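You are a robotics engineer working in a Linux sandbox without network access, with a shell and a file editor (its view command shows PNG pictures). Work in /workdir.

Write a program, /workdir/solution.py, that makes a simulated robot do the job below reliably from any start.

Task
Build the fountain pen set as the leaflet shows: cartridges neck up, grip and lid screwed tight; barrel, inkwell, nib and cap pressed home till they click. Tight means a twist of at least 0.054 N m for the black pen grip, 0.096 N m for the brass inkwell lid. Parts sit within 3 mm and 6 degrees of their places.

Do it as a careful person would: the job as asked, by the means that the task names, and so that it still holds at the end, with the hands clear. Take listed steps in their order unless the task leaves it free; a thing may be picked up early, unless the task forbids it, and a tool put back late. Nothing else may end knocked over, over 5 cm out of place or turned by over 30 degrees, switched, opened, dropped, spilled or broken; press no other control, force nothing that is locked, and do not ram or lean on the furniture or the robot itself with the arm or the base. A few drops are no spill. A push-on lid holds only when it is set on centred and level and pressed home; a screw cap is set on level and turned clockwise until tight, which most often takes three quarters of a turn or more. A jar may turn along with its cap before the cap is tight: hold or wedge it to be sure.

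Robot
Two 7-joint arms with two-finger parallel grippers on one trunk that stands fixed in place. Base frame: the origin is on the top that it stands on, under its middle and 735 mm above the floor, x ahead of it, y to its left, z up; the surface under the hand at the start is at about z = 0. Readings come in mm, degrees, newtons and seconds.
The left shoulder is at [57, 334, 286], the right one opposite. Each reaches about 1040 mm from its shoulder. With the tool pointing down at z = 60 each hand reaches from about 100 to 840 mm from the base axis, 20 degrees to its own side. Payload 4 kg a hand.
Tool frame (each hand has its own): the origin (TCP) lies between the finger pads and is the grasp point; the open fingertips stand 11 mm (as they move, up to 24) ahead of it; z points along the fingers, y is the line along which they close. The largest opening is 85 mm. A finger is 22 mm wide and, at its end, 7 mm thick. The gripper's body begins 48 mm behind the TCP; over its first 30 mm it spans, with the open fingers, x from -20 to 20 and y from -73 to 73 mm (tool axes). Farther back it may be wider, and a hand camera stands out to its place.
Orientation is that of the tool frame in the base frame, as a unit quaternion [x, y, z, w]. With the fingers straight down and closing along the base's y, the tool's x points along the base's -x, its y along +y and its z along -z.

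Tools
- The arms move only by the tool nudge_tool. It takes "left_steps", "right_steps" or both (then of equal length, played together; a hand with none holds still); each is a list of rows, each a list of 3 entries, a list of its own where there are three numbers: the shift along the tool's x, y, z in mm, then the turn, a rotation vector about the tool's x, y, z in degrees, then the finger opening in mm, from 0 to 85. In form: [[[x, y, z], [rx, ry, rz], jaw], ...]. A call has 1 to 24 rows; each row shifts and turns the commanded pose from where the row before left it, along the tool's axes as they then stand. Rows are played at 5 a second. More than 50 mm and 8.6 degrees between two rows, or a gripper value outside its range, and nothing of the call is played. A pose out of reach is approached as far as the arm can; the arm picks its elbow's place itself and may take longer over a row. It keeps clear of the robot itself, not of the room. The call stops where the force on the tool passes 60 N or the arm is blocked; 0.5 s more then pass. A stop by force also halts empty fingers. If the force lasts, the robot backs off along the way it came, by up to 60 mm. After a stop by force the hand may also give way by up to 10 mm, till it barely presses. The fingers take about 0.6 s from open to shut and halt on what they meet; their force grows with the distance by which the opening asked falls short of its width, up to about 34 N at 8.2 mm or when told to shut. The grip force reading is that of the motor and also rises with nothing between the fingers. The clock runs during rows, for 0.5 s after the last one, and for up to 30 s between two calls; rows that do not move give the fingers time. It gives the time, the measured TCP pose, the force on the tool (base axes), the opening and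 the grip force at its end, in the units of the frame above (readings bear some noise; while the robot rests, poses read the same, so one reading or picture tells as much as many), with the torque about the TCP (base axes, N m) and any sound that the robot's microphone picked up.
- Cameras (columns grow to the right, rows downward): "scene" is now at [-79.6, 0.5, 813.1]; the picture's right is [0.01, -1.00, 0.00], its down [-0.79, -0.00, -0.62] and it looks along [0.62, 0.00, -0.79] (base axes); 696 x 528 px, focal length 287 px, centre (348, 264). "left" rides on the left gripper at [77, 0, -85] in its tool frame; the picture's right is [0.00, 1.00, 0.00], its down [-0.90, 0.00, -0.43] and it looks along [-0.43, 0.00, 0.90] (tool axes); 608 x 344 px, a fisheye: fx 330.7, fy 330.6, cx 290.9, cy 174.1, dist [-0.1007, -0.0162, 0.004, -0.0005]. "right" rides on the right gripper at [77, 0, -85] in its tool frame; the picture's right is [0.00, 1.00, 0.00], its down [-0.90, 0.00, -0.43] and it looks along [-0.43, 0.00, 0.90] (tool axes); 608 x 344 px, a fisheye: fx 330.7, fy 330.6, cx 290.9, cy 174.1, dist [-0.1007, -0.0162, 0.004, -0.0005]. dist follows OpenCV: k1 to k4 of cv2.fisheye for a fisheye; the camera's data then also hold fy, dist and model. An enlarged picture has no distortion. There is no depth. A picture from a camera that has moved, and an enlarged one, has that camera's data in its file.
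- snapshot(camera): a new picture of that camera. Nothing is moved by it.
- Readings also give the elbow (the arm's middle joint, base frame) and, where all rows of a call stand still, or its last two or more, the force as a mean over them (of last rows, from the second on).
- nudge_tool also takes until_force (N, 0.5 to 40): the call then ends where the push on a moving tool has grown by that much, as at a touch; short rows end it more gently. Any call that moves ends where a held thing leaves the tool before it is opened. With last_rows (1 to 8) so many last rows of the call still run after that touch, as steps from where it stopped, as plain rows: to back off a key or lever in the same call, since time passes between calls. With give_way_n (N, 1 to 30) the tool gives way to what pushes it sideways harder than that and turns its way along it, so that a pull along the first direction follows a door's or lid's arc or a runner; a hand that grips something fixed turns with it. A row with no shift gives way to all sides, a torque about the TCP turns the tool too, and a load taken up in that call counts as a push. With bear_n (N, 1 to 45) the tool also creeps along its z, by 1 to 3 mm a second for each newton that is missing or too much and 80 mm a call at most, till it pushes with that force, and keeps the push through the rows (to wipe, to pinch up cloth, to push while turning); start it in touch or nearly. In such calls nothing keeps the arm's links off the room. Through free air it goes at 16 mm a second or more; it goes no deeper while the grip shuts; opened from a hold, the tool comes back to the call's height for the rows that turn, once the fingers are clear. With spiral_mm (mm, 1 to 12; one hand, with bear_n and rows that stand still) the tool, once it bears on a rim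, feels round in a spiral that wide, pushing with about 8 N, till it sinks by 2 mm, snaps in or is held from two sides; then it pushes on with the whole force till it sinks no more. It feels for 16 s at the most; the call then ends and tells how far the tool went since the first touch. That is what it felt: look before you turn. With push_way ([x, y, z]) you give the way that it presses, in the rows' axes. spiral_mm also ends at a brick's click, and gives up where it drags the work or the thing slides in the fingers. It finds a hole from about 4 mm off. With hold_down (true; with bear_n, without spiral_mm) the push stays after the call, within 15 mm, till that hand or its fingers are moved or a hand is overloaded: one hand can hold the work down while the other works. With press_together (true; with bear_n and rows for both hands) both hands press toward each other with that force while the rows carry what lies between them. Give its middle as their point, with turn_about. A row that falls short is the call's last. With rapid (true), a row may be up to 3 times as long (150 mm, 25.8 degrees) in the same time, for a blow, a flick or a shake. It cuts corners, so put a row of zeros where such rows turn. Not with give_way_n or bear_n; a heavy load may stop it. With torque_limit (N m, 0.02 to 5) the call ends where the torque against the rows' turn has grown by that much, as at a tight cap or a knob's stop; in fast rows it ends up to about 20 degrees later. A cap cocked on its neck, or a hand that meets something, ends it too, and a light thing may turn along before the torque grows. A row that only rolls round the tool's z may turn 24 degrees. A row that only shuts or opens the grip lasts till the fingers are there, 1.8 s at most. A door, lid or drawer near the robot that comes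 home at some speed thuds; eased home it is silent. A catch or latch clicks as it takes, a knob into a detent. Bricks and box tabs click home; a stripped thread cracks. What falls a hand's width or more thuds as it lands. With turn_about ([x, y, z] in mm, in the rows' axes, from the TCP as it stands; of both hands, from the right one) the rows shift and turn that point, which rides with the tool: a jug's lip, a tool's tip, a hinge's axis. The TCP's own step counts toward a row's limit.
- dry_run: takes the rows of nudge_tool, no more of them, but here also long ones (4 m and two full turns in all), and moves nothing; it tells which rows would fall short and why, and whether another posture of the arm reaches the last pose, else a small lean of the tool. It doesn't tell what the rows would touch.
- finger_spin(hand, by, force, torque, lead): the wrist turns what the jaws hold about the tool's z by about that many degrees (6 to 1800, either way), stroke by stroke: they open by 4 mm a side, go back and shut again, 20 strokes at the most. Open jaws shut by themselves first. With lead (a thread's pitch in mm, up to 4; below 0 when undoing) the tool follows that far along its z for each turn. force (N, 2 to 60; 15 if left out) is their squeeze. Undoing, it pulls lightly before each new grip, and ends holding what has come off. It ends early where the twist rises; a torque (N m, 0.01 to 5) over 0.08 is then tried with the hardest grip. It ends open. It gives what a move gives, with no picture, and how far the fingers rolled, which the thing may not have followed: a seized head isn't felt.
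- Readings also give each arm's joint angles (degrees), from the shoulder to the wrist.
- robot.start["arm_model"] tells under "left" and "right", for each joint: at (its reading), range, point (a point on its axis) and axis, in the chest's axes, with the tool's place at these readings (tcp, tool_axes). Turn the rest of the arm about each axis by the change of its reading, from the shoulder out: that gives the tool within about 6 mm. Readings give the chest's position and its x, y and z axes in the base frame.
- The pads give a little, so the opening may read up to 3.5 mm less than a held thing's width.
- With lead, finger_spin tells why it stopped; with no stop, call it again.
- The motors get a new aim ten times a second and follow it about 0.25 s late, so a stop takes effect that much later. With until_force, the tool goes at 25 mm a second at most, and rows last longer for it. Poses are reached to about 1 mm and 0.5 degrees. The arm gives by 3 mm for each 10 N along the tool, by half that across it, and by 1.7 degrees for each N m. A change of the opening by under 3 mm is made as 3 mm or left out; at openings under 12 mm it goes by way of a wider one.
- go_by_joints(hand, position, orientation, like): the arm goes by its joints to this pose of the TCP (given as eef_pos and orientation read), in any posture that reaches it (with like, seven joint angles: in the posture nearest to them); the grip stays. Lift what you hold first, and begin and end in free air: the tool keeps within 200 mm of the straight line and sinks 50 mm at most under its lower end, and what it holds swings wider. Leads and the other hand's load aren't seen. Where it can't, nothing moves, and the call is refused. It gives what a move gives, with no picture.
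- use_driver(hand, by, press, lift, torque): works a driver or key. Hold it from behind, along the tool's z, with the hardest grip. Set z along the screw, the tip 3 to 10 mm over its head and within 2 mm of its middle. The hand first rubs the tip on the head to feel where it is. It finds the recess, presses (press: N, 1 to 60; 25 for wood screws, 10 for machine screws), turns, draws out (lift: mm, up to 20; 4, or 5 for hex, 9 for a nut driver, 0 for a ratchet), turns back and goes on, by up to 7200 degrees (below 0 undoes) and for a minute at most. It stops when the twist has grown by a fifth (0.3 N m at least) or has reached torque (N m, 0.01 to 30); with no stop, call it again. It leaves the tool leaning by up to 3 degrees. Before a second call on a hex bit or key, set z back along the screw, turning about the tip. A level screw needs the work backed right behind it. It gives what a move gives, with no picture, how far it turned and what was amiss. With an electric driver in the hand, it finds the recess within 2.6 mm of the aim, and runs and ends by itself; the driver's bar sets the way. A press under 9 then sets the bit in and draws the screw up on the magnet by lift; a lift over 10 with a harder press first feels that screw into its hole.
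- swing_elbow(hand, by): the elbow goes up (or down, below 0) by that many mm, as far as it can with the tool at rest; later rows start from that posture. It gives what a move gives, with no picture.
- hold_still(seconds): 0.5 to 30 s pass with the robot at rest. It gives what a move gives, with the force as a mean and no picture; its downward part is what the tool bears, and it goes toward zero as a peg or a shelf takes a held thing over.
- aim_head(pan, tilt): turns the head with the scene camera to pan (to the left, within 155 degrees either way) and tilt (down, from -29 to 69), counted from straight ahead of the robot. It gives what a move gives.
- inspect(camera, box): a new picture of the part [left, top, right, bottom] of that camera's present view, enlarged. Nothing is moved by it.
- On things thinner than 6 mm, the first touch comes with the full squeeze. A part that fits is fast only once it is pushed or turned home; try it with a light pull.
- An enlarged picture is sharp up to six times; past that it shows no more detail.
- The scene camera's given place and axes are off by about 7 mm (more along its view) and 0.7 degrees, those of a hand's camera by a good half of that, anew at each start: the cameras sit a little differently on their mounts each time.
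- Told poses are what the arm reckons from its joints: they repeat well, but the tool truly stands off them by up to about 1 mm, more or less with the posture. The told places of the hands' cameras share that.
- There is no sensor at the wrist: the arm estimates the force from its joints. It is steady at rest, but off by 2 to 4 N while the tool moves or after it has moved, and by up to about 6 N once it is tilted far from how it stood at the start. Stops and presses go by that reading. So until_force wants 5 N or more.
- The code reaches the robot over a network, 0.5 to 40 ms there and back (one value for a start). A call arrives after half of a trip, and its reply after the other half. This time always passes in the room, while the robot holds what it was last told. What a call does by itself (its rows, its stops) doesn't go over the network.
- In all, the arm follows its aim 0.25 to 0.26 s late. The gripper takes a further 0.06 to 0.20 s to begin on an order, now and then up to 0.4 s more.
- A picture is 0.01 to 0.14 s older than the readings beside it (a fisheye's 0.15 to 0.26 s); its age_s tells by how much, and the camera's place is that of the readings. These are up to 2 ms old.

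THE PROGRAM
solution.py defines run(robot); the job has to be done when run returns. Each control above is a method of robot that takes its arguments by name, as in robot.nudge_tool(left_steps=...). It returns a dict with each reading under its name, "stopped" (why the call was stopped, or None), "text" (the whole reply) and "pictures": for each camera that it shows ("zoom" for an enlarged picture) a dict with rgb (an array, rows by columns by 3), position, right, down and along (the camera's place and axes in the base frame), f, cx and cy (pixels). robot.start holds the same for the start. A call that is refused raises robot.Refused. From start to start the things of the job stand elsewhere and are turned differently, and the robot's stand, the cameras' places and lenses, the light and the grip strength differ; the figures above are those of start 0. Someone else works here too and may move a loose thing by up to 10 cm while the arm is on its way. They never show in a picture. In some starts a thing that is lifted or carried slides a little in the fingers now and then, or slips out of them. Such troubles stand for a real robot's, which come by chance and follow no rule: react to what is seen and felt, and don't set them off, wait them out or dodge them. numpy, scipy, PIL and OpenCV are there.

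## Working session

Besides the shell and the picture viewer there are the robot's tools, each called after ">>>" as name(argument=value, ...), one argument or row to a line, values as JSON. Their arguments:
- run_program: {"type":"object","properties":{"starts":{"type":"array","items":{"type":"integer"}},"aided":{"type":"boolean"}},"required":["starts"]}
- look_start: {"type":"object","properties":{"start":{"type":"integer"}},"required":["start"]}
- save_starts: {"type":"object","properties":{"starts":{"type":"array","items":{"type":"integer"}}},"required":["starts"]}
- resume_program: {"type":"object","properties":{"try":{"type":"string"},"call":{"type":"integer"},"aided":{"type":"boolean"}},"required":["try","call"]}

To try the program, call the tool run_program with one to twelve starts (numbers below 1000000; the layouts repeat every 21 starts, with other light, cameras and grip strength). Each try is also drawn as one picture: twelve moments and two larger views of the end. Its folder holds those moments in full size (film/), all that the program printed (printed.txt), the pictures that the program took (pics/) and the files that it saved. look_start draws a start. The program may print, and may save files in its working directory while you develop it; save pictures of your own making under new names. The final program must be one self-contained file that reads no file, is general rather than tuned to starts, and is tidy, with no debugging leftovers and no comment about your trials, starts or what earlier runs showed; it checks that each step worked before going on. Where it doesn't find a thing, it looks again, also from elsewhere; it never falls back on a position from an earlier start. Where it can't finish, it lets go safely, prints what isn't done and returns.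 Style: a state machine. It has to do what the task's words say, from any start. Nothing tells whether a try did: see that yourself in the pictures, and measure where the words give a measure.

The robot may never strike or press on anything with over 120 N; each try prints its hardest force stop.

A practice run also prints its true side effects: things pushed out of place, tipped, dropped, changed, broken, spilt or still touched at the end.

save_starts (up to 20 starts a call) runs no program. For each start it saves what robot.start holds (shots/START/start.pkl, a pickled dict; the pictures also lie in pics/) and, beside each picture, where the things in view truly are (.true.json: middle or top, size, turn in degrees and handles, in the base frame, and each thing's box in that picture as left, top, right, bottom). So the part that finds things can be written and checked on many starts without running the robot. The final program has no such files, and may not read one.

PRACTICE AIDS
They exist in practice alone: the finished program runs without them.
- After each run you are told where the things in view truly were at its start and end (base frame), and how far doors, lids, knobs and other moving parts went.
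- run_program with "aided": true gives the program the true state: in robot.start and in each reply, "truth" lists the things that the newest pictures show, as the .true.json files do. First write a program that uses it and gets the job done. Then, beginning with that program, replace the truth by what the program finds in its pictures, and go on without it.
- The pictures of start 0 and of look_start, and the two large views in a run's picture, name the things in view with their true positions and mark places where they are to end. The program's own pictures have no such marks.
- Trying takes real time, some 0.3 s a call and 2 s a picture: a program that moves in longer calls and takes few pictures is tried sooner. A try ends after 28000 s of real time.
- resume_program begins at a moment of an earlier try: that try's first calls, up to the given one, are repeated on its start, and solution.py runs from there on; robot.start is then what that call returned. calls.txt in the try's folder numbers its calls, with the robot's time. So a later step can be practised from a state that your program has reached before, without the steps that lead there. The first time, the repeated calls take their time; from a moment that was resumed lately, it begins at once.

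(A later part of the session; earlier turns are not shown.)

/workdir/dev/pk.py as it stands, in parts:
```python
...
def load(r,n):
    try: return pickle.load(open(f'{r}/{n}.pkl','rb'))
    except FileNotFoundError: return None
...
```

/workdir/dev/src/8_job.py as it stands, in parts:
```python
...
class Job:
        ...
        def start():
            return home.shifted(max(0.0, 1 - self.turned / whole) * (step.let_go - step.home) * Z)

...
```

```bash
cd /workdir; cat dev/src/6_*.py
```

```text
# -------------------------------------------------------------------- eyes

MOUNT = Pose((76.9, -0.1, -84.45), rot(-25.5 * Y) @ np.column_stack([Y, -X, Z]))
SCENERY = Group(FIXTURES.values())
ANGULAR = ("stand", "inkwell", "barrel")
FAINT = 0.35   # the least score of a lead
LIKELY = 0.55  # the least score of a thing newly found from afar
SURE = 0.6     # a score that needs no second look
TRUNK = 120.0  # the radius within which the robot's own body shows
AT_REST = vec(5, 5, 0, 0, 0, 5)  # how far a fit may move a thing that rests on something


@dataclass
class Fit:
    pose: Pose
    score: float


def best_fit(fits):
    return max(fits, key=lambda fit: fit.score, default=Fit(Pose(), 0.0))


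def camera_of(shot):
    axes = np.column_stack([shot["right"], shot["down"], shot["along"]])
    return Pose(shot["position"], Rotation.from_matrix(axes).as_matrix())


def grid(xs, ys, zs):
    return vec(*itertools.product(xs, ys, zs))


def around(point, radius):
    return point + radius * unit(grid((-1, 0, 1), (-1, 0, 1), (-1, 0, 1)) + 1e-9)


def resting_poses(name, floor, picture, pixel):
    """Lists of poses on a floor with the thing's middle at a pixel: standing, lying and upside down."""
    kind = kind_of(name)
    turns = np.arange(0, kind.symmetry, 12) if name in ANGULAR else [0]
    standing = [rot(turn * Z) for turn in turns]
    level_axes = [lying((0, 0, 0), toward).axes for toward in range(0, 360, 12)]
    attitudes = [standing] if name == "stand" else [standing, level_axes, [axes @ rot(180 * X) for axes in standing]]

    def resting(axes):
        middle = axes @ (kind.shape.length / 2 * Z)
        height = floor - (kind.shape.corners @ axes.T)[:, 2].min() + middle[2]
        return Pose(picture.lift(pixel, height) - middle, axes)

    return [[resting(axes) for axes in attitude] for attitude in attitudes]


def every_attitude(name, middle):
    """Poses of a part with its middle at a point, and its axis spread evenly over all directions."""
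    kind, count = kind_of(name), 200
    axes = [rot(137.5 * k * Z) @ rot(np.degrees(np.arccos(1 - (2 * k + 1) / count)) * Y) for k in range(count)]
    return [Pose(middle - kind.shape.length / 2 * tilted[:, 2], tilted).spun(turn)
            for tilted in axes for turn in (np.arange(0, kind.symmetry, 22.5) if name == "inkwell" else [0])]


def settled(picture, shape, pose, relief):
    """The pose of a lying thing that looks the same in the picture, but rests on what is under it."""
    slopes, spans = line(0.7, 0.01, 1.0), shape.skin[:, 2] - shape.length / 2
    for _ in range(2):
        skin, ends = pose.place(shape.skin), pose.place([0 * Z, shape.length * Z])
        rises = (relief.under(skin, -2) - skin[:, 2] - slopes * spans).max(1)
        heights = ends[:, 2] + rises.min() + slopes[rises.argmin()] * shape.length * vec(-0.5, 0.5)
        foot, top = map(picture.lift, picture.project(ends), heights)
        pose = pose.turned(turn_between(pose.axes[:, 2], top - foot), ends.mean(0)).shifted((foot + top) / 2 - ends.mean(0))
    return pose


def end_for_end(shape, pose):
    return pose @ Pose(shape.length * Z, rot(180 * X))


def right_way_round(picture, name, fit, flipped):
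    """Chooses between two fits that lie end for end. The lid's outlines are much alike, but its mouth tells."""
    if name == "lid" and not 45 < fit.pose.tilt < 135:
        top_up, mouth_up = sorted((fit, flipped), key=lambda one: one.pose.tilt)
        return mouth_up if picture.contrast(LID_MOUTH, mouth_up.pose) > 0.5 else top_up
    return flipped if flipped.score > fit.score + 0.03 else fit


def with_roll_seen(picture, name, pose):
    """The part's pose, turned about its axis to where the cap's clip or the nib's blade shows."""
    if name not in ("cap", "nib"):
        return pose
    if name == "cap":
        picture = picture.screened([(CAP, pose)], pose.origin, 100)
    mark = CLIP if name == "cap" else NIB
    fit = best_fit(Fit(pose.spun(turn), picture.scores(mark, pose.spun(turn), blur=0.3)[0] - min(abs(turn) / 900, 0.1))
                   for turn in range(-180, 180, 4))
    if fit.score < SEEN:
        away = bearing(-pose.local(picture.camera.origin))
        return pose if abs(away) < 70 else pose.spun(away)
    return refine(picture, mark, fit.pose, vec(0, 0, 0, 0, 0, 5), pose.axes, reaches=(0.5, 0.4))


class Eyes:
    """Takes pictures, finds things in them and keeps the world up to date."""

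    def __init__(self, link, world):
        self.link, self.world = link, world
        self.lenses = link.readings["pictures"]
        self.mounts = {"left": MOUNT, "right": MOUNT}
        self.tones = dict.fromkeys(self.lenses, (0, 0, 0))
        self.head = Pose()
        self.leads = {}    # for each missing thing, fits that are worth a close look
        self.refuted = []  # finds that a close look didn't bear out

    def zoom(self, name, camera, points):
        """An enlarged shot of the part of a camera's view that takes in the points."""
        lens, seen = self.lenses[name], camera.local(points)
        off = np.linalg.norm(seen[:, :2], axis=1, keepdims=True) + 1e-9
        angles = np.arctan2(off, seen[:, 2:])
        pixels = (lens["cx"], lens["cy"]) + lens["f"] * seen[:, :2] / off * (np.tan(angles) if name == "scene" else angles)
        box = np.clip([pixels.min(0), pixels.max(0)], 0, lens["rgb"].shape[1::-1])
        return self.link.call("inspect", camera=name, box=[int(side) for side in box.ravel()])["pictures"]["zoom"]

    def from_head(self, points):
        return Picture(self.zoom("scene", self.head, points), self.head, self.tones["scene"])

    def from_hand(self, arm, points):
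        """A picture from a hand's camera; its data also give the best reading of the tool's pose."""
        self.link.call("hold_still", seconds=0.5)
        shot = self.zoom(arm.name, arm.tool @ MOUNT, points)
        arm.note(camera_of(shot) @ MOUNT.inverse())
        return Picture(shot, arm.tool @ self.mounts[arm.name], self.tones[arm.name], [(finger_shapes(arm.width), arm.tool)])

    def find_board(self):
        """Finds the board and the leaflet behind it with the head's camera."""
        self.link.call("aim_head", pan=0, tilt=62)
        self.link.call("hold_still", seconds=0.5)
        shot = self.link.call("snapshot", camera="scene")["pictures"]["scene"]
        self.head = camera_of(shot)
        ahead = vec(320, 0, BOARD_TOP)
        self.tones["scene"] = Picture(shot, self.head).tone_at(ahead + disc(90, 10))
        whole = Picture(shot, self.head, self.tones["scene"])
        board, _ = search(whole, SCENERY, [upright(ahead, yaw) for yaw in range(0, 360, 3)], disc(200, 10))
        picture = self.from_head(board.place(grid((-420, 420), (-190, 190), (0,))))
        board, _ = search(picture, SCENERY, [board.spun(turn) for turn in (0, -1, 1, -2, 2)], disc(16, 2))
        seen = refine(picture, SCENERY, board, vec(10, 10, 10, 1, 1, 1), reaches=(8, 5, 3, 2))
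        if picture.scores(SCENERY, seen, blur=1.5)[0] < SEEN:
            raise Setback("the board is not in sight")
        behind = board.at_height(0) @ Pose((0, 300, 0))
        leaflet, _ = search(whole, LEAFLET, [behind.spun(turn) for turn in range(-12, 13, 3)], disc(120, 5))
        self.world.lay_board(seen, leaflet)
        self.move_board(upright(seen.origin, seen.yaw).at_height(BOARD_TOP))

    def move_board(self, board):
        """Takes over a better pose of the board, and corrects the head camera's pose to agree with it."""
        change = board @ self.world.board.inverse()
        leaflet = change @ self.world.fixed["leaflet"][1]
        self.head = change @ self.head
        self.world.lay_board(board, upright(leaflet.origin, leaflet.yaw).at_height(0))

    def calibrate(self, arm, rack):
        """With the open hand over a rack: finds how the hand's camera sits and sees, and returns the rack's middle."""
        shape, pose = self.world.fixed[rack]
        self.tones[arm.name] = (0, 0, 0)
        picture = self.from_hand(arm, around(pose.origin, 120))
        self.tones[arm.name] = picture.tone_at(pose.origin + disc(100, 5))
        picture.tones -= np.float32(self.tones[arm.name])

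        fingers = Picture(self.zoom(arm.name, MOUNT, grid((-25, 25), (-55, 55), (-55, 25))), MOUNT, self.tones[arm.name])
        right, down, along = MOUNT.axes.T
        hand, score = search(fingers, OPEN_HAND, map(Pose, line(16, 1, along)), disc(11, 0.75, (right, down)))
        self.mounts[arm.name] = refine(fingers, OPEN_HAND, hand, vec(3, 3, 3, 0.6, 0.6, 0.6)).inverse() @ MOUNT
        picture.camera = arm.tool @ self.mounts[arm.name]

        picture = picture.screened([(kind_of(name).shape, part) for name, part in self.world.loose.items()], pose.origin, 120)
        pose, _ = search(picture, shape, [pose.spun(turn) for turn in (0, -2, 2)], disc(36, 2))
        pose = refine(picture, shape, pose, AT_REST, reaches=(3, 2, 1.2, 0.8))
        if min(score, picture.scores(shape, pose)[0]) < SEEN:
            raise Setback(f"the {arm.name} hand's camera doesn't see its fingers over the {rack}")
        return pose.origin

    def survey(self, without=()):
        """Confirms the loose things where they were, and searches for the others."""
        board = self.world.board
        pictures = [self.from_head(board.place(grid((-30 * side, 520 * side), (-220, 230), (0,)))) for side in (-1, 1)]
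        names = [name for name in LOOSE if name not in self.world.built and name not in without]
        for name in [name for name in names if name in self.world.loose and not self.world.racked(name)]:
            fit = self.match(name, pictures, [self.world.loose[name]], 4)
            if fit.score < SEEN or not near(fit.pose, self.world.loose[name], 3, 10):
                self.keep(name, self.second_look(name, fit))
        for name in [name for name in names if name not in self.world.loose]:
            self.keep(name, best_fit(self.second_look(name, fit) for fit in self.find(name, pictures)), LIKELY)

    def scan(self, arm, spot, names):
        """Searches for things round a spot with a hand's camera."""
        pictures = [self.from_hand(arm, around(spot + offset, 130)) for offset in grid((-90, 90), (-90, 90), (0,))]
        for name in names:
            self.keep(name, best_fit(self.find(name, pictures)), LIKELY)

    def keep(self, name, fit, least=SEEN):
        """Takes a fit for the thing's pose if it is good enough, else as a lead. Tells whether it is good enough."""
        if fit.score < least:
            self.lose(name, fit)
            return False
        self.world.loose[name] = fit.pose
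        return True

    def lose(self, name, lead):
        self.world.loose.pop(name, None)
        self.world.built.pop(name, None)
        if lead.score > FAINT:
            self.leads.setdefault(name, []).append(lead)

    def follow_lead(self, name):
        """The likeliest spot for a missing part; it counts as refuted till the part is seen there."""
        shape = kind_of(name).shape
        spot = middle_of(shape, best_fit(self.leads[name]).pose)
        self.leads[name] = [lead for lead in self.leads[name] if np.linalg.norm(middle_of(shape, lead.pose) - spot) > 15]
        self.refuted.append((name, spot))
        return spot

    def doubted(self, name, fit):
        """A fit with less of a score if it is upside down, or lies where the thing was looked for in vain."""
        middle = middle_of(kind_of(name).shape, fit.pose)
        refutals = sum(other == name and np.linalg.norm(middle - spot) < 20 for other, spot in self.refuted)
        return Fit(fit.pose, fit.score - 0.04 * (fit.pose.tilt > 150) - 0.08 * refutals)

    def second_look(self, name, fit):
        if fit.score >= SURE:
            return fit
        shape = self.world.shape(name)
        picture = self.from_head(around(middle_of(shape, fit.pose), shape.span / 2 + 60))
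        return self.doubted(name, self.match(name, [picture], [fit.pose], 4))

    def match(self, name, pictures, poses, reach, expected=False):
        """The best fit of a resting thing near one of the poses, in the picture that shows most of it."""
        shape = self.world.shape(name)
        middle = middle_of(shape, poses[0])
        picture = max(pictures, key=lambda picture: picture.inset(middle))
        picture = picture.screened(self.world.things([name]), middle, shape.span / 2 + reach)
        pose, _ = search(picture, shape, poses, disc(reach, max(1.0, reach / 8)))
        lies = 30 < pose.tilt < 150
        if lies:
            pose = settled(picture, shape, pose, self.world.relief([name]))
        give = AT_REST * (1, 1, 1, 1, 1, lies or name in ANGULAR)
        if give[5]:
            pose, _ = search(picture, shape, [pose.turned(turn * Z, middle_of(shape, pose)) for turn in (0, -3, 3, -6, 6)],
                             disc(3, 1))
        pose = refine(picture, shape, pose, give)
        return Fit(pose, picture.bears_out(shape, pose) if expected else picture.scores(shape, pose)[0])

    def strays(self, kind, colour, pictures):
        """The unexplained patches of a colour on and round the board that are most like a thing in size."""
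        board, patches = self.world.board, []
        for picture in pictures:
            for area, pixel in picture.patches(colour, self.world.things(), board.origin):
                spot = picture.lift(pixel, BOARD_TOP)
                if area < 4 * kind.area and np.all(np.abs(board.local(spot)[:2]) < (530, 270)) and np.hypot(*spot[:2]) > TRUNK:
                    patches.append((abs(np.log(area / kind.area)), picture, pixel))
        return [patch[1:] for patch in sorted(patches, key=lambda patch: patch[0])[:8]]

    def find(self, name, pictures):
        """The likeliest fits of a thing, tried in all its ways of resting on the unexplained patches of its colours."""
        kind, relief, fits = kind_of(name), self.world.relief(), []
        for picture, pixel in (patch for colour in kind.colours for patch in self.strays(kind, colour, pictures)):
            floors = {round(float(relief.under(picture.lift(pixel, z)))) for z in (0, 15, 35)}
            for floor in [BOARD_TOP] if name == "stand" else [floor for floor in floors if floor < 35]:
                for poses in resting_poses(name, floor, picture, pixel):
                    fit = self.match(name, pictures, poses, 27 if name == "stand" else 12)
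                    skin = fit.pose.place(kind.shape.skin)
                    buried = np.mean(skin[:, 2] < relief.under(skin, -2) - 2)
                    if buried < 0.03:
                        fits.append(self.doubted(name, fit))
            if best_fit(fits).score >= SURE:
                return [best_fit(fits)]
        return sorted(fits, key=lambda fit: -fit.score)[:3]

    def fit_freely(self, name, pictures, spot):
        """The best fit of a part in any attitude near a spot, as the pictures show it from different sides."""
        shape = kind_of(name).shape
        rough = [Fit(*search(Views(pictures), shape, [pose], ball(24, 3))) for pose in every_attitude(name, spot)]
        views = Views(picture.screened(self.world.things([name]), spot, shape.span + 20) for picture in pictures)

        def polished(pose):
            middle = middle_of(shape, pose)
            pose, _ = search(views, shape, [pose.turned(turn, middle) for turn in ball(9, 4.5)], ball(4, 1.3))
            if name in ANGULAR:
                pose, _ = search(views, shape, [pose.spun(turn) for turn in range(-30, 31, 6)], ball(2, 1))
            pose = refine(views, shape, pose, vec(2, 2, 2, 4, 4, 4 * (name in ANGULAR)), pose.axes)
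            taken = any(other is shape and near(place, pose, 8, 360) for other, place in self.world.things([name]))
            return Fit(pose, 0.0 if taken else views.scores(shape, pose)[0])

        fit = best_fit(polished(fit.pose) for fit in sorted(rough, key=lambda fit: -fit.score)[:8])
        return right_way_round(views.pictures[0], name, fit, polished(end_for_end(shape, fit.pose)))

    def examine(self, name, pictures, spot):
        """Tells whether a part is near a spot, however it may rest there."""
        fit = self.fit_freely(name, pictures, spot)
        if fit.score < SEEN:
            return False
        self.refuted.pop()
        return self.keep(name, Fit(with_roll_seen(pictures[0], name, fit.pose), fit.score))

    def sight(self, arm, name):
        """Looks closely at a loose part from the hand that is over it. Tells whether it rests there as expected."""
        shape, pose = self.world.shape(name), self.world.loose[name]
        picture = self.from_hand(arm, around(middle_of(shape, pose), shape.span / 2 + 22))
        fit, racked = self.match(name, [picture], [pose], 12), self.world.racked(name)
        if not racked:
            fit = right_way_round(picture, name, fit, self.match(name, [picture], [end_for_end(shape, pose)], 12))
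            fit.pose = with_roll_seen(picture, name, fit.pose)
        return self.keep(name, fit, SEEN if racked else SURE)

    def in_hand(self, picture, hold):
        """Corrects the pose of a held part, which may have slid or swung between the pads; returns it in the base frame."""
        shape, tool = kind_of(hold.name).shape, hold.arm.tool
        pose, pads = tool @ hold.part, tool.place(12 * Z)
        slides = line(12, 0.5, pose.axes[:, 2])
        fits = []
        for turn in line(20, 1, 1.0).ravel():
            swung = pose.turned(turn * tool.axes[:, 1], pads)
            merits = picture.edge_scores(Rims(shape), swung, slides, 0.4) - 0.02 * np.hypot(np.linalg.norm(slides, axis=1), turn / 2)
            fits.append(Fit(swung.shifted(slides[merits.argmax()]), merits.max()))
        spin = 3 * (0 < kind_of(hold.name).symmetry < 360)
        pose = best_fit(fits).pose if not near(best_fit(fits).pose, pose, 2, 4) else pose
        pose = refine(picture, shape, pose, vec(0.5, 0.7, 0.15, 0.5, 1.0, spin), tool.axes, (1.2, 0.7, 0.5), pads)
        if hold.name == "cap" and hold.slant < 45:
            pose = with_roll_seen(picture, "cap", pose)
            off_flat = wrap(bearing(pose.axes.T @ tool.axes[:, 1]), CAP_FACET)
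            pose = pose.spun(off_flat / 2 if abs(off_flat) < 7 else 0)
        hold.part = tool.inverse() @ pose
        return pose

    def offered(self, taker, hold, offer):
        """Corrects the pose of a part that is held out, as the taking hand's camera sees it. Tells whether it shows."""
        shape, pose = kind_of(hold.name).shape, offer @ hold.part
        middle = middle_of(shape, pose)
        picture = self.from_hand(taker, around(middle, shape.span / 2 + 25))
        picture = picture.screened([(finger_shapes(hold.arm.width), offer)], middle, 100)
        swung = [pose.turned(turn * offer.axes[:, 1], offer.place(17 * Z)) for turn in range(-75, 76, 3)]

        def fitted(poses, shifts):
            found = refine(picture, shape, search(picture, shape, poses, shifts)[0], vec(1, 1, 1, 1.5, 1.5, 0), pose.axes)
            return Fit(found, picture.bears_out(shape, found))

        held, slid = fitted([pose], disc(4, 0.75, picture.camera.axes.T[:2])), fitted(swung, disc(12, 1, offer.axes.T[::2]))
        fit = slid if slid.score > held.score + (0.1 if held.score >= SEEN else 0.0) else held
        if fit.score < UNSURE + 0.05:
            return False
        hold.part = offer.inverse() @ (with_roll_seen(picture, "cap", fit.pose) if hold.name == "cap" else fit.pose)
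        return True

    def host(self, picture, step):
        """Fits the stand, then the parts that the step's part goes on; returns the stand's frame as these have it."""
        if not self.keep("stand", self.match("stand", [picture], [self.world.stand], 10, expected=True)):
            raise Setback("the stand is no longer where it was")
        stand = self.world.stand
        under = [name for name in self.world.column(step.spot) if name != step.part]
        under = under if step.part in self.world.built else under[-2:]
        if not under:
            return stand
        column = Group((kind_of(name).shape, self.world.built[name]) for name in under)
        top = stand.place((*step.spot, column.length))
        picture = picture.screened(self.world.things(under), top, 80)
        pose, _ = search(picture, column, [stand], disc(4, 0.75))
        return refine(picture, column, pose, vec(2, 2, 0.1, 1, 1, 2), reaches=(1.2, 0.7, 0.5), about=top)

    def barrel_turn(self, arm, step):
        """How far the barrel under the step's part stands turned in its socket, counter-clockwise."""
        barrel = self.world.built["barrel"]
        middle = middle_of(BARREL, self.world.stand @ barrel)
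        picture = self.from_hand(arm, np.vstack([around(middle + 25 * Z, 45), around(middle - 25 * Z, 50)]))
        barrel = self.host(picture, step) @ barrel
        picture = picture.screened(self.world.things(["barrel"]), middle, 80)
        barrel = refine(picture, BARREL, barrel, vec(0.5, 0.5, 0.3, 0.5, 0.5, 8), reaches=(1.2, 0.7, 0.5, 0.4))
        return wrap(barrel.yaw - self.world.stand.yaw, 60)

    def seated(self, arm, step):
        """Looks at a part that was let go on the stand; returns its pose, or None if it isn't there."""
        shape, believed = kind_of(step.part).shape, self.world.built[step.part]
        middle = middle_of(shape, self.world.stand @ believed)
        picture = self.from_hand(arm, np.vstack([around(middle, shape.span / 2 + 10), around(middle - 30 * Z, 50)]))
        host = self.host(picture, step)
        picture = picture.screened(self.world.things([step.part]), middle, shape.span)
        heights = np.arange(step.home - 1, max(step.let_go, believed.origin[2]) + 8, 4)
        sideways = unit(np.cross(Z, middle - picture.camera.origin))
        shifts = (line(2, 1, host.axes[:, 2])[:, None] + line(3, 0.75, sideways)).reshape(-1, 3)
        pose, _ = search(picture, shape, [host @ believed.at_height(z) for z in heights], shifts)
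        slides = line(5, 0.25, host.axes[:, 2])
        pose = pose.shifted(slides[picture.edge_scores(Rims(shape), pose, slides, 0.3).argmax()])
        pose = refine(picture, shape, pose, vec(0.4, 0.4, 0.5, 1, 1, 0), reaches=(1.2, 0.7, 0.5), about=pose.origin)
        if picture.bears_out(shape, pose) < SEEN:
            self.lose(step.part, Fit(host @ believed, SURE))
            return None
        self.world.built[step.part] = believed.at_height(host.local(pose.origin)[2])
        return pose
```

```bash
cd /workdir; cat dev/src/7_*.py
```

```text
# ------------------------------------------------------------------- plans

REACH = (255.0, 720.0)  # of the wrist, from the shoulder
MAX_SWING = 145.0
LEANS = (0, 8, -8, 15, -15)
GAPS = (8, 5, 3)  # between an open finger and what it is to grasp
HEADROOM = 16.0
PEN_HEIGHT = 160.0
DETOUR = 6.0  # the cost of first shifting a part to where there is more room
PASSING = 3.5  # the usual cost of passing a part from hand to hand
MEETING = vec(350, 0, 0)  # the hands pass things over above this spot


@dataclass(frozen=True)
class Step:
    """A step of the leaflet. Heights are those of the part's foot, in the stand's frame."""
    part: str
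    fastening: str   # "click", "push" or "screw"
    spot: tuple
    clear: float     # above this it is clear of what it goes on
    entered: float   # below this it has surely gone in
    let_go: float
    home: float
    turns: int = 0

    def seat(self, height, turn=0.0):
        return upright((*self.spot, height), turn)


STEPS = [
    Step("barrel", "click", (0, 0), 48, 44, 22, 22),
    Step("cartridge 1", "push", (0, 0), 92, 83, 59, 32),
    Step("grip", "screw", (0, 0), 105, 96, 88, 85, turns=3),
    Step("nib", "click", (0, 0), 120, 116, 110, 110),
    Step("cap", "click", (0, 0), 144, 112, 97, 97),
    Step("inkwell", "click", (-58, 0), 21, 18, 13, 13),
    Step("lid", "screw", (-58, 0), 53, 51.7, 49, 45, turns=2),
    Step("cartridge 2", "push", (58, 17.8), 42, 38, 22, 22),
    Step("cartridge 3", "push", (58, -17.8), 42, 38, 22, 22),
]


def step_of(name):
    return next(step for step in STEPS if step.part == name)


def raised(tool, rise):
    """The tool's pose drawn back upward, as steeply as can be without moving the fingers sideways."""
    way = Z - tool.axes[2, 1] * tool.axes[:, 1]
    return tool.shifted(rise * way / way[2])


@dataclass
class Plan:
    """A pose for a hand, reached from `rise` above it."""
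    arm: Arm
    tool: Pose
    cost: float
    width: float = 0.0    # of what comes between the fingers
    opening: float = 0.0
    rise: float = 0.0
    aside: bool = False

    @property
    def hover(self):
        return raised(self.tool, self.rise)

    def costlier(self, by):
        return replace(self, cost=self.cost + by)


def cheapest(plans):
    return min(plans, key=lambda plan: plan.cost, default=Plan(None, Pose(), np.inf))


def feasible(plan, purpose):
    if plan.cost == np.inf:
        raise Setback(f"no hand gets into place to {purpose}")
    return plan


@functools.lru_cache
def hand_points(*openings):
    """Points all over the hand, with the fingers at each of the openings."""
    boxes = [(box, 4.0 if k < 6 else 12.0) for opening in openings for k, box in enumerate(hand_boxes(opening))]
    return np.vstack([grid(*(np.linspace(low, high, int((high - low) / spacing) + 2) for low, high in box))
                      for box, spacing in dict.fromkeys(boxes)])


def crowding(relief, tool, *openings):
    """The cost of how near the hand comes to things."""
    points = hand_points(*openings)
    lift = np.where(points[:, 2] < -40, 3.0, 0.3)
    points = tool.place(points)
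    for margin, cost in ((12, 0.0), (8, 0.4), (4, 1.2), (2, 4.0), (0, 9.0)):
        if np.all(points[:, 2] - lift > relief.under(points, margin)):
            return cost
    return np.inf


def screening(relief, tool, rise):
    """The cost of something standing between the fingertips' goal and the camera of the hand above it."""
    sight = np.linspace(tool.place(MOUNT.origin) + rise * Z, tool.place(20 * Z), 40)[:30]
    return 4.0 * np.any(sight[:, 2] < relief.under(sight, 4))


def hands_meet(one, its_opening, other, other_opening):
    points = one.local(other.place(hand_points(other_opening)))[:, None]
    spans = vec(*hand_boxes(its_opening))
    margins = np.where(np.arange(len(spans)) < 6, 1.5, 10.0)[:, None]
    return ((points > spans[..., 0] - margins) & (points < spans[..., 1] + margins)).all(-1).any()


def strain(arm, tool):
    """The cost of how near a pose comes to the arm's limits."""
    reach, swing = np.linalg.norm(arm.to_wrist(tool)), abs(arm.swing(tool))
    if not REACH[0] <= reach <= REACH[1] or swing > MAX_SWING:
        return np.inf
    return (max(0.0, REACH[0] + 35 - reach, reach - REACH[1] + 60) / 45) ** 2 + (swing / 130) ** 4


def leant(tips, heading, lean, width):
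    """The tool's pose with the fingertips' middle at a point, leant about the line along which they close."""
    tool = pointing_down(tips, heading)
    tool = tool.turned(lean * tool.axes[:, 1])
    return tool.shifted(-fingertip(width) * tool.axes[:, 2])


def droop(lean):
    """How far a leaning fingertip's lower corner is below its middle."""
    return 11 * abs(np.sin(np.radians(lean)))


def lean_cost(lean):
    return (lean / 11) ** 2


@functools.lru_cache
def from_above(pinch, width, headings, leans=LEANS):
    """Tool poses in an upright part's frame, each with its cost."""
    return [(leant((pinch + droop(lean)) * Z, heading, lean, width), lean_cost(lean))
            for heading in headings for lean in leans]


def grasps_by_top(name, part=Pose()):
    """Grasps from which a part can be put in, each as the tool's pose, the width held and a cost."""
    kind = kind_of(name)
    return [(part @ tool, kind.width, cost + (name == "cap") * (heading_and_lean(tool)[0] / 60) ** 2)
            for tool, cost in from_above(kind.pinch, kind.width, kind.headings)]


def grasps_at(spot, headings, width, relief, banks=(0,)):
    """Grasps that reach as far beyond a spot as there is room for; `banks` lean the hand to the side."""
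    grasps = []
    for heading, lean, bank in itertools.product(headings, LEANS, banks):
        tool = leant(spot, heading, lean, width)
        tool = tool.turned(bank * tool.axes[:, 0], spot)
        points = tool.place(hand_points(width, width + 2 * GAPS[-1]))
        depths = {min(8.0, (points[:, 2] - relief.under(points, margin)).min() - 1.2) for margin in (0, 4)}
        grasps += [(tool.shifted(depth * tool.axes[:, 2]), width, lean_cost(lean) + lean_cost(bank) + 1 / depth)
                   for depth in depths if depth > 1]
    return grasps


def grasps_by_foot(kind, part, relief):
    """Grasps of a part that lies or is upside down; they leave its top free for the other hand."""
    if part.tilt > 150:
        return grasps_at(part.place((kind.waist + 3) * Z), [part.spun(turn).yaw for turn in kind.headings], kind.width, relief)
    along = bearing(part.axes[:, 2])
    return grasps_at(part.place(kind.waist * Z), (along, along + 180), kind.width, relief, kind.banks)


def grasps_anyhow(kind, part, relief):
    """Grasps that will do to shift a part: anywhere along it, or by its two ends."""
    if part.tilt < 30:
        return [(part @ tool, kind.width, cost) for tool, cost in from_above(kind.pinch, kind.width, kind.headings)]
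    if part.tilt > 150:
        return grasps_by_foot(kind, part, relief)
    length, along, grasps = kind.shape.length, bearing(part.axes[:, 2]), []
    for waist in np.linspace(-4, length + 4, 9):
        grasps += [(tool, width, cost + abs(waist - length / 2) / 20) for tool, width, cost in grasps_at(
            part.place(waist * Z), (along, along + 180), kind.width, relief, kind.banks)]
    for offset in (-7, 0, 7) if kind.shape is not NIB else ():
        grasps += [(tool, width, cost + 1 + abs(offset) / 7) for tool, width, cost in grasps_at(
            middle_of(kind.shape, part) + offset * level(along + 90), (along + 90, along - 90), length, relief)]
    return grasps


class Planner:
    """Chooses hands and their poses."""

    def __init__(self, world, arms):
        self.world, self.arms = world, arms
        self.failed = []  # poses that a hand didn't get to or on with
        self.detours = 0  # how often the present part has been set aside

    def start_afresh(self):
        self.failed, self.detours = [], 0

    def other(self, arm):
        return self.arms[arm is self.arms[0]]

    def rate(self, arm, tool, width, rise, relief, gaps=GAPS):
        """A plan for a pose, with the fingers as far open beside a width as there is room for."""
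        cost = strain(arm, tool) + strain(arm, tool.shifted(rise * Z))
        if cost == np.inf:
            return Plan(arm, tool, cost)
        distance, angle = apart(arm.tool.at_height(0), tool.at_height(0))
        cost += 0.4 * min(1.0, distance / 10) + 0.3 * min(1.0, angle / 15) + screening(relief, tool, rise)
        failed = [pose for other, pose in self.failed if other is arm]
        cost += bool(failed) + 3 * sum(near(pose.at_height(0), tool.at_height(0), 50, 40) for pose in failed)
        return cheapest(Plan(arm, tool, cost + (gaps[0] - gap) / 5 + crowding(relief, tool, width, width + 2 * gap),
                             width, min(85.0, width + 2 * gap), rise) for gap in gaps)

    def seating(self, step):
        """A function that plans, for an arm and the part's pose in its hand, where to put the part in."""
        kind, relief, known = kind_of(step.part), self.world.relief(self.world.column(step.spot)), {}
        seats = [self.world.stand @ step.seat(step.let_go, turn) for turn in np.arange(0, 360, kind.symmetry or 15)]

        def plan(arm, part):
            plans = []
            for tool in (seat @ part.inverse() for seat in seats):
                key = arm, *np.round(tool.axes.ravel(), 2)
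                if key not in known:
                    known[key] = self.rate(arm, tool, kind.width, step.clear + HEADROOM - step.let_go, relief, gaps=(4,))
                plans.append(known[key])
            return cheapest(plans)

        return plan

    def pick(self, step):
        """Where to grasp a loose part so that it can go on to its place, or else to somewhere with more room."""
        kind, part = kind_of(step.part), self.world.loose[step.part]
        relief, seating = self.world.relief([step.part]), self.seating(step)
        top = part.place(kind.shape.corners)[:, 2].max()

        def rated(arm, grasps):
            return [self.rate(arm, tool, width, max(40.0, top + HEADROOM + fingertip(0) - tool.origin[2]), relief).costlier(cost)
                    for tool, width, cost in grasps]

        plans = []
        for arm in self.arms:
            if part.tilt < 30:
                plans += [plan.costlier(seating(arm, plan.tool.inverse() @ part).cost)
                          for plan in rated(arm, grasps_by_top(step.part, part)) if plan.cost < np.inf]
            else:
                plans += self.with_passing(rated(arm, grasps_by_foot(kind, part, relief)), step, part)
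        detour = DETOUR * 2 ** self.detours + PASSING * (part.tilt >= 30)
        if cheapest(plans).cost > detour and not self.world.racked(step.part):
            plans += [replace(plan.costlier(detour), aside=True) for arm in self.arms
                      for plan in rated(arm, grasps_anyhow(kind, part, relief))]
        return feasible(cheapest(plans), f"pick up the {step.part}")

    def with_passing(self, plans, step, part):
        """The best plan with the hand's camera toward either end of the part, with the cost of passing the part on."""
        best = [cheapest(plan for plan in plans if end * plan.tool.axes[:, 0] @ part.axes[:, 2] >= 0) for end in (1, -1)]
        return [plan.costlier(self.passing(Hold(plan.arm, step.part, plan.tool.inverse() @ part), step)[1].cost)
                for plan in best if plan.cost < np.inf]

    def passing(self, hold, step, meeting=None):
        """The giving hand's pose, unless that is settled, and the plan for the hand that takes the part by its top."""
        kind, giver, taker = kind_of(hold.name), hold.arm, self.other(hold.arm)
        relief, seating = self.world.relief(), self.seating(step)
        toward = taker.side * Y
        lean = unit(np.cross(-Z, toward)) * np.clip(hold.slant / 2, 40, 90)
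        heading = bearing(toward if hold.part.axes[0, 2] > 0 else -toward)
        best = None, cheapest([])
        for offer in [meeting] if meeting else [pointing_down(MEETING + z * Z, heading, lean) for z in range(130, 280, 35)]:
            cost = strain(giver, offer) + crowding(relief, offer, kind.width + 16) + offer.origin[2] / 100
            for tool, _, extra in grasps_by_top(hold.name, offer @ hold.part):
                extra += 2 * (tool.axes[:, 1] @ offer.axes[:, 1]) ** 2  # crossed fingers centre the part both ways
                if cost + extra + strain(taker, tool) >= best[1].cost:
                    continue
                plan = self.rate(taker, tool, kind.width, 0.0, relief, gaps=(8,)).costlier(cost + extra)
                if plan.cost < best[1].cost and not hands_meet(offer, kind.width + 16, tool, plan.opening):
                    plan = plan.costlier(seating(taker, tool.inverse() @ offer @ hold.part).cost)
                    best = (offer, plan) if plan.cost < best[1].cost else best
        return best

    def at_part(self, name, pinch, width, headings=ALL_ROUND, leans=LEANS, gap=5):
        """Plans for the fingertips at a height on a built-in part once it is home, for both arms and all headings."""
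        step = step_of(name)
        part, relief = self.world.stand @ step.seat(step.home), self.world.relief(self.world.column(step.spot))
        rise = max(0.0, self.world.top_at(step.spot) + HEADROOM - part.origin[2] - pinch)
        return [self.rate(arm, part @ tool, width, rise, relief, (gap,)).costlier(cost)
                for arm in self.arms for tool, cost in from_above(pinch, width, headings, leans)]

    def strokes(self, step):
        """The plan for the start of the screwing strokes, and how far each of them turns."""
        plans = self.at_part(step.part, kind_of(step.part).pinch, kind_of(step.part).width, leans=(0,))
        options = []
        for ring in (plans[:len(ALL_ROUND)], plans[len(ALL_ROUND):]):
            for first, count in itertools.product(range(len(ring)), range(2, 11)):
                worst = max(ring[first - k].cost for k in range(count + 1))
                options.append((ring[first].costlier(3 * worst + 48 / count), 15.0 * count))
        plan, stroke = min(options, key=lambda option: option[0].cost)
        return feasible(plan, f"screw the {step.part}"), stroke

    def viewpoints(self, spot):
        """Two plans for one hand, from which its camera sees a spot from different sides."""
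        relief, plans = self.world.relief(), []
        for arm, heading, rise in itertools.product(self.arms, range(0, 360, 30), (80, 120, 160)):
            low = pointing_down(spot + 20 * Z, heading)
            cost = crowding(relief, raised(low, rise - HEADROOM), 85.0) + screening(relief, low, rise) + rise / 50
            plans.append(Plan(arm, low, cost + strain(arm, raised(low, rise)), rise=rise))
        first = feasible(cheapest(plans), "look closely")
        second = cheapest(plan for plan in plans if plan.arm is first.arm and 80 < apart(plan.tool, first.tool)[1] < 130)
        return first, feasible(second, "look closely")

    def free_spot(self, hold):
        """Where to set a held part down on the board, well away from everything."""
        shape, relief, board = kind_of(hold.name).shape, self.world.relief(), self.world.board
        plans = []
        for spot in board.place(grid(range(-320, 321, 40), range(-100, 101, 40), (0,))):
            room = sum(relief.under(spot, margin) <= BOARD_TOP + 1 for margin in (30, 50, 70))
            tool = pointing_down(spot, bearing(spot - hold.arm.shoulder))
            if hold.slant < 30:
                tool = tool.turned(turn_between((tool @ hold.part).axes[:, 2], Z))
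            tool = tool.shifted((BOARD_TOP - (tool @ hold.part).place(shape.corners)[:, 2].min()) * Z)
            if room:
                plan = self.rate(hold.arm, tool, hold.arm.width, shape.span + HEADROOM, relief)
                plans.append(plan.costlier(np.linalg.norm(spot - board.origin) / 200 - 2 * room))
        return feasible(cheapest(plans), f"set down the {hold.name}")

    def route(self, arm, goal, hold):
        """Poses that lead up, across and down to a goal, no higher than it takes to clear everything."""
        relief, start, points = self.world.relief(), arm.tool, hand_points(round(arm.width), round(arm.jaw))
        if hold and hold.arm is arm:
            points = np.vstack([points, hold.part.place(kind_of(hold.name).shape.skin)])
        cruise, unknown = 0.0, 0.0 if "stand" in self.world.loose else PEN_HEIGHT
        for pose in [start, *arm.path(start, goal, arm.swing(start), 12.0)]:
            placed, wrist = pose.place(points), arm.to_wrist(pose)
            over_things = (np.maximum(relief.under(placed, 10), unknown) + HEADROOM - 4 - placed[:, 2]).max()
            over_shoulder = np.sqrt(max(0.0, REACH[0] ** 2 - wrist[:2] @ wrist[:2])) - abs(wrist[2])
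            cruise = max(cruise, pose.origin[2] + max(over_things, over_shoulder if over_shoulder > 0 else -np.inf))
        up = [start.at_height(cruise)] if cruise > start.origin[2] + 1 else []
        over = [goal.at_height(cruise)] if cruise > goal.origin[2] + 1 else []
        return [*up, *over, goal]
```

```bash
cd /workdir/dev && export OMP_NUM_THREADS=1 && python - <<'EOF'
import pickle, json, glob, numpy as np, cv2
tiles=[]
for n in range(20):
    s=pickle.load(open(f'/workdir/shots/{n}/start.pkl','rb'))
    if n in (0,5,11,17): print(n, s['chest position'], s['chest axes'][0], s['left_eef_pos'], s['right_eef_pos'])
    t=json.load(open(glob.glob(f'/workdir/shots/{n}/pics/*scene*.true.json')[0]))
    things=t if isinstance(t,list) else t.get('things') or list(t.values())[0]
    lf=[o for o in things if 'leaflet' in o['name']][0]
    p=s['pictures']['scene']
    a=np.radians(lf['yaw']); c=np.array(lf['centre'],float); c[2]=0
    ex=np.array([np.cos(a),np.sin(a),0]); ey=np.array([-np.sin(a),np.cos(a),0])
    P=np.array([c-210*ex+[0,0,265],c+210*ex+[0,0,265],c+210*ex-96*ey,c-210*ex-96*ey])-p['position']
    px=np.c_[P@p['right'],P@p['down']]/(P@p['along'])[:,None]*p['f']+[p['cx'],p['cy']]
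    H=cv2.getPerspectiveTransform(px.astype(np.float32),np.float32([[0,0],[380,0],[380,250],[0,250]]))
    tiles.append(cv2.warpPerspective(np.asarray(p['rgb']),H,(380,250),flags=cv2.INTER_CUBIC))
m=np.vstack([np.hstack(tiles[i:i+4]) for i in range(0,20,4)])
cv2.imwrite('/tmp/a.png',m[...,::-1])
EOF
```

```text
0 [-0.0, 0.0, 285.8] [1.0, -0.0004, 0.0] [465.1, 281.4, 265.1] [433.7, -151.7, 274.2]
5 [-0.2, -0.0, 285.8] [1.0, -0.0004, 0.0] [445.8, 113.9, 318.7] [475.7, -262.2, 345.6]
11 [-0.1, 0.0, 285.8] [1.0, 0.0, 0.0] [440.4, 134.2, 282.7] [431.6, -158.7, 307.8]
17 [-0.2, -0.0, 285.8] [1.0, -0.0004, 0.0] [424.9, 175.4, 309.8] [439.3, -134.9, 343.9]
```

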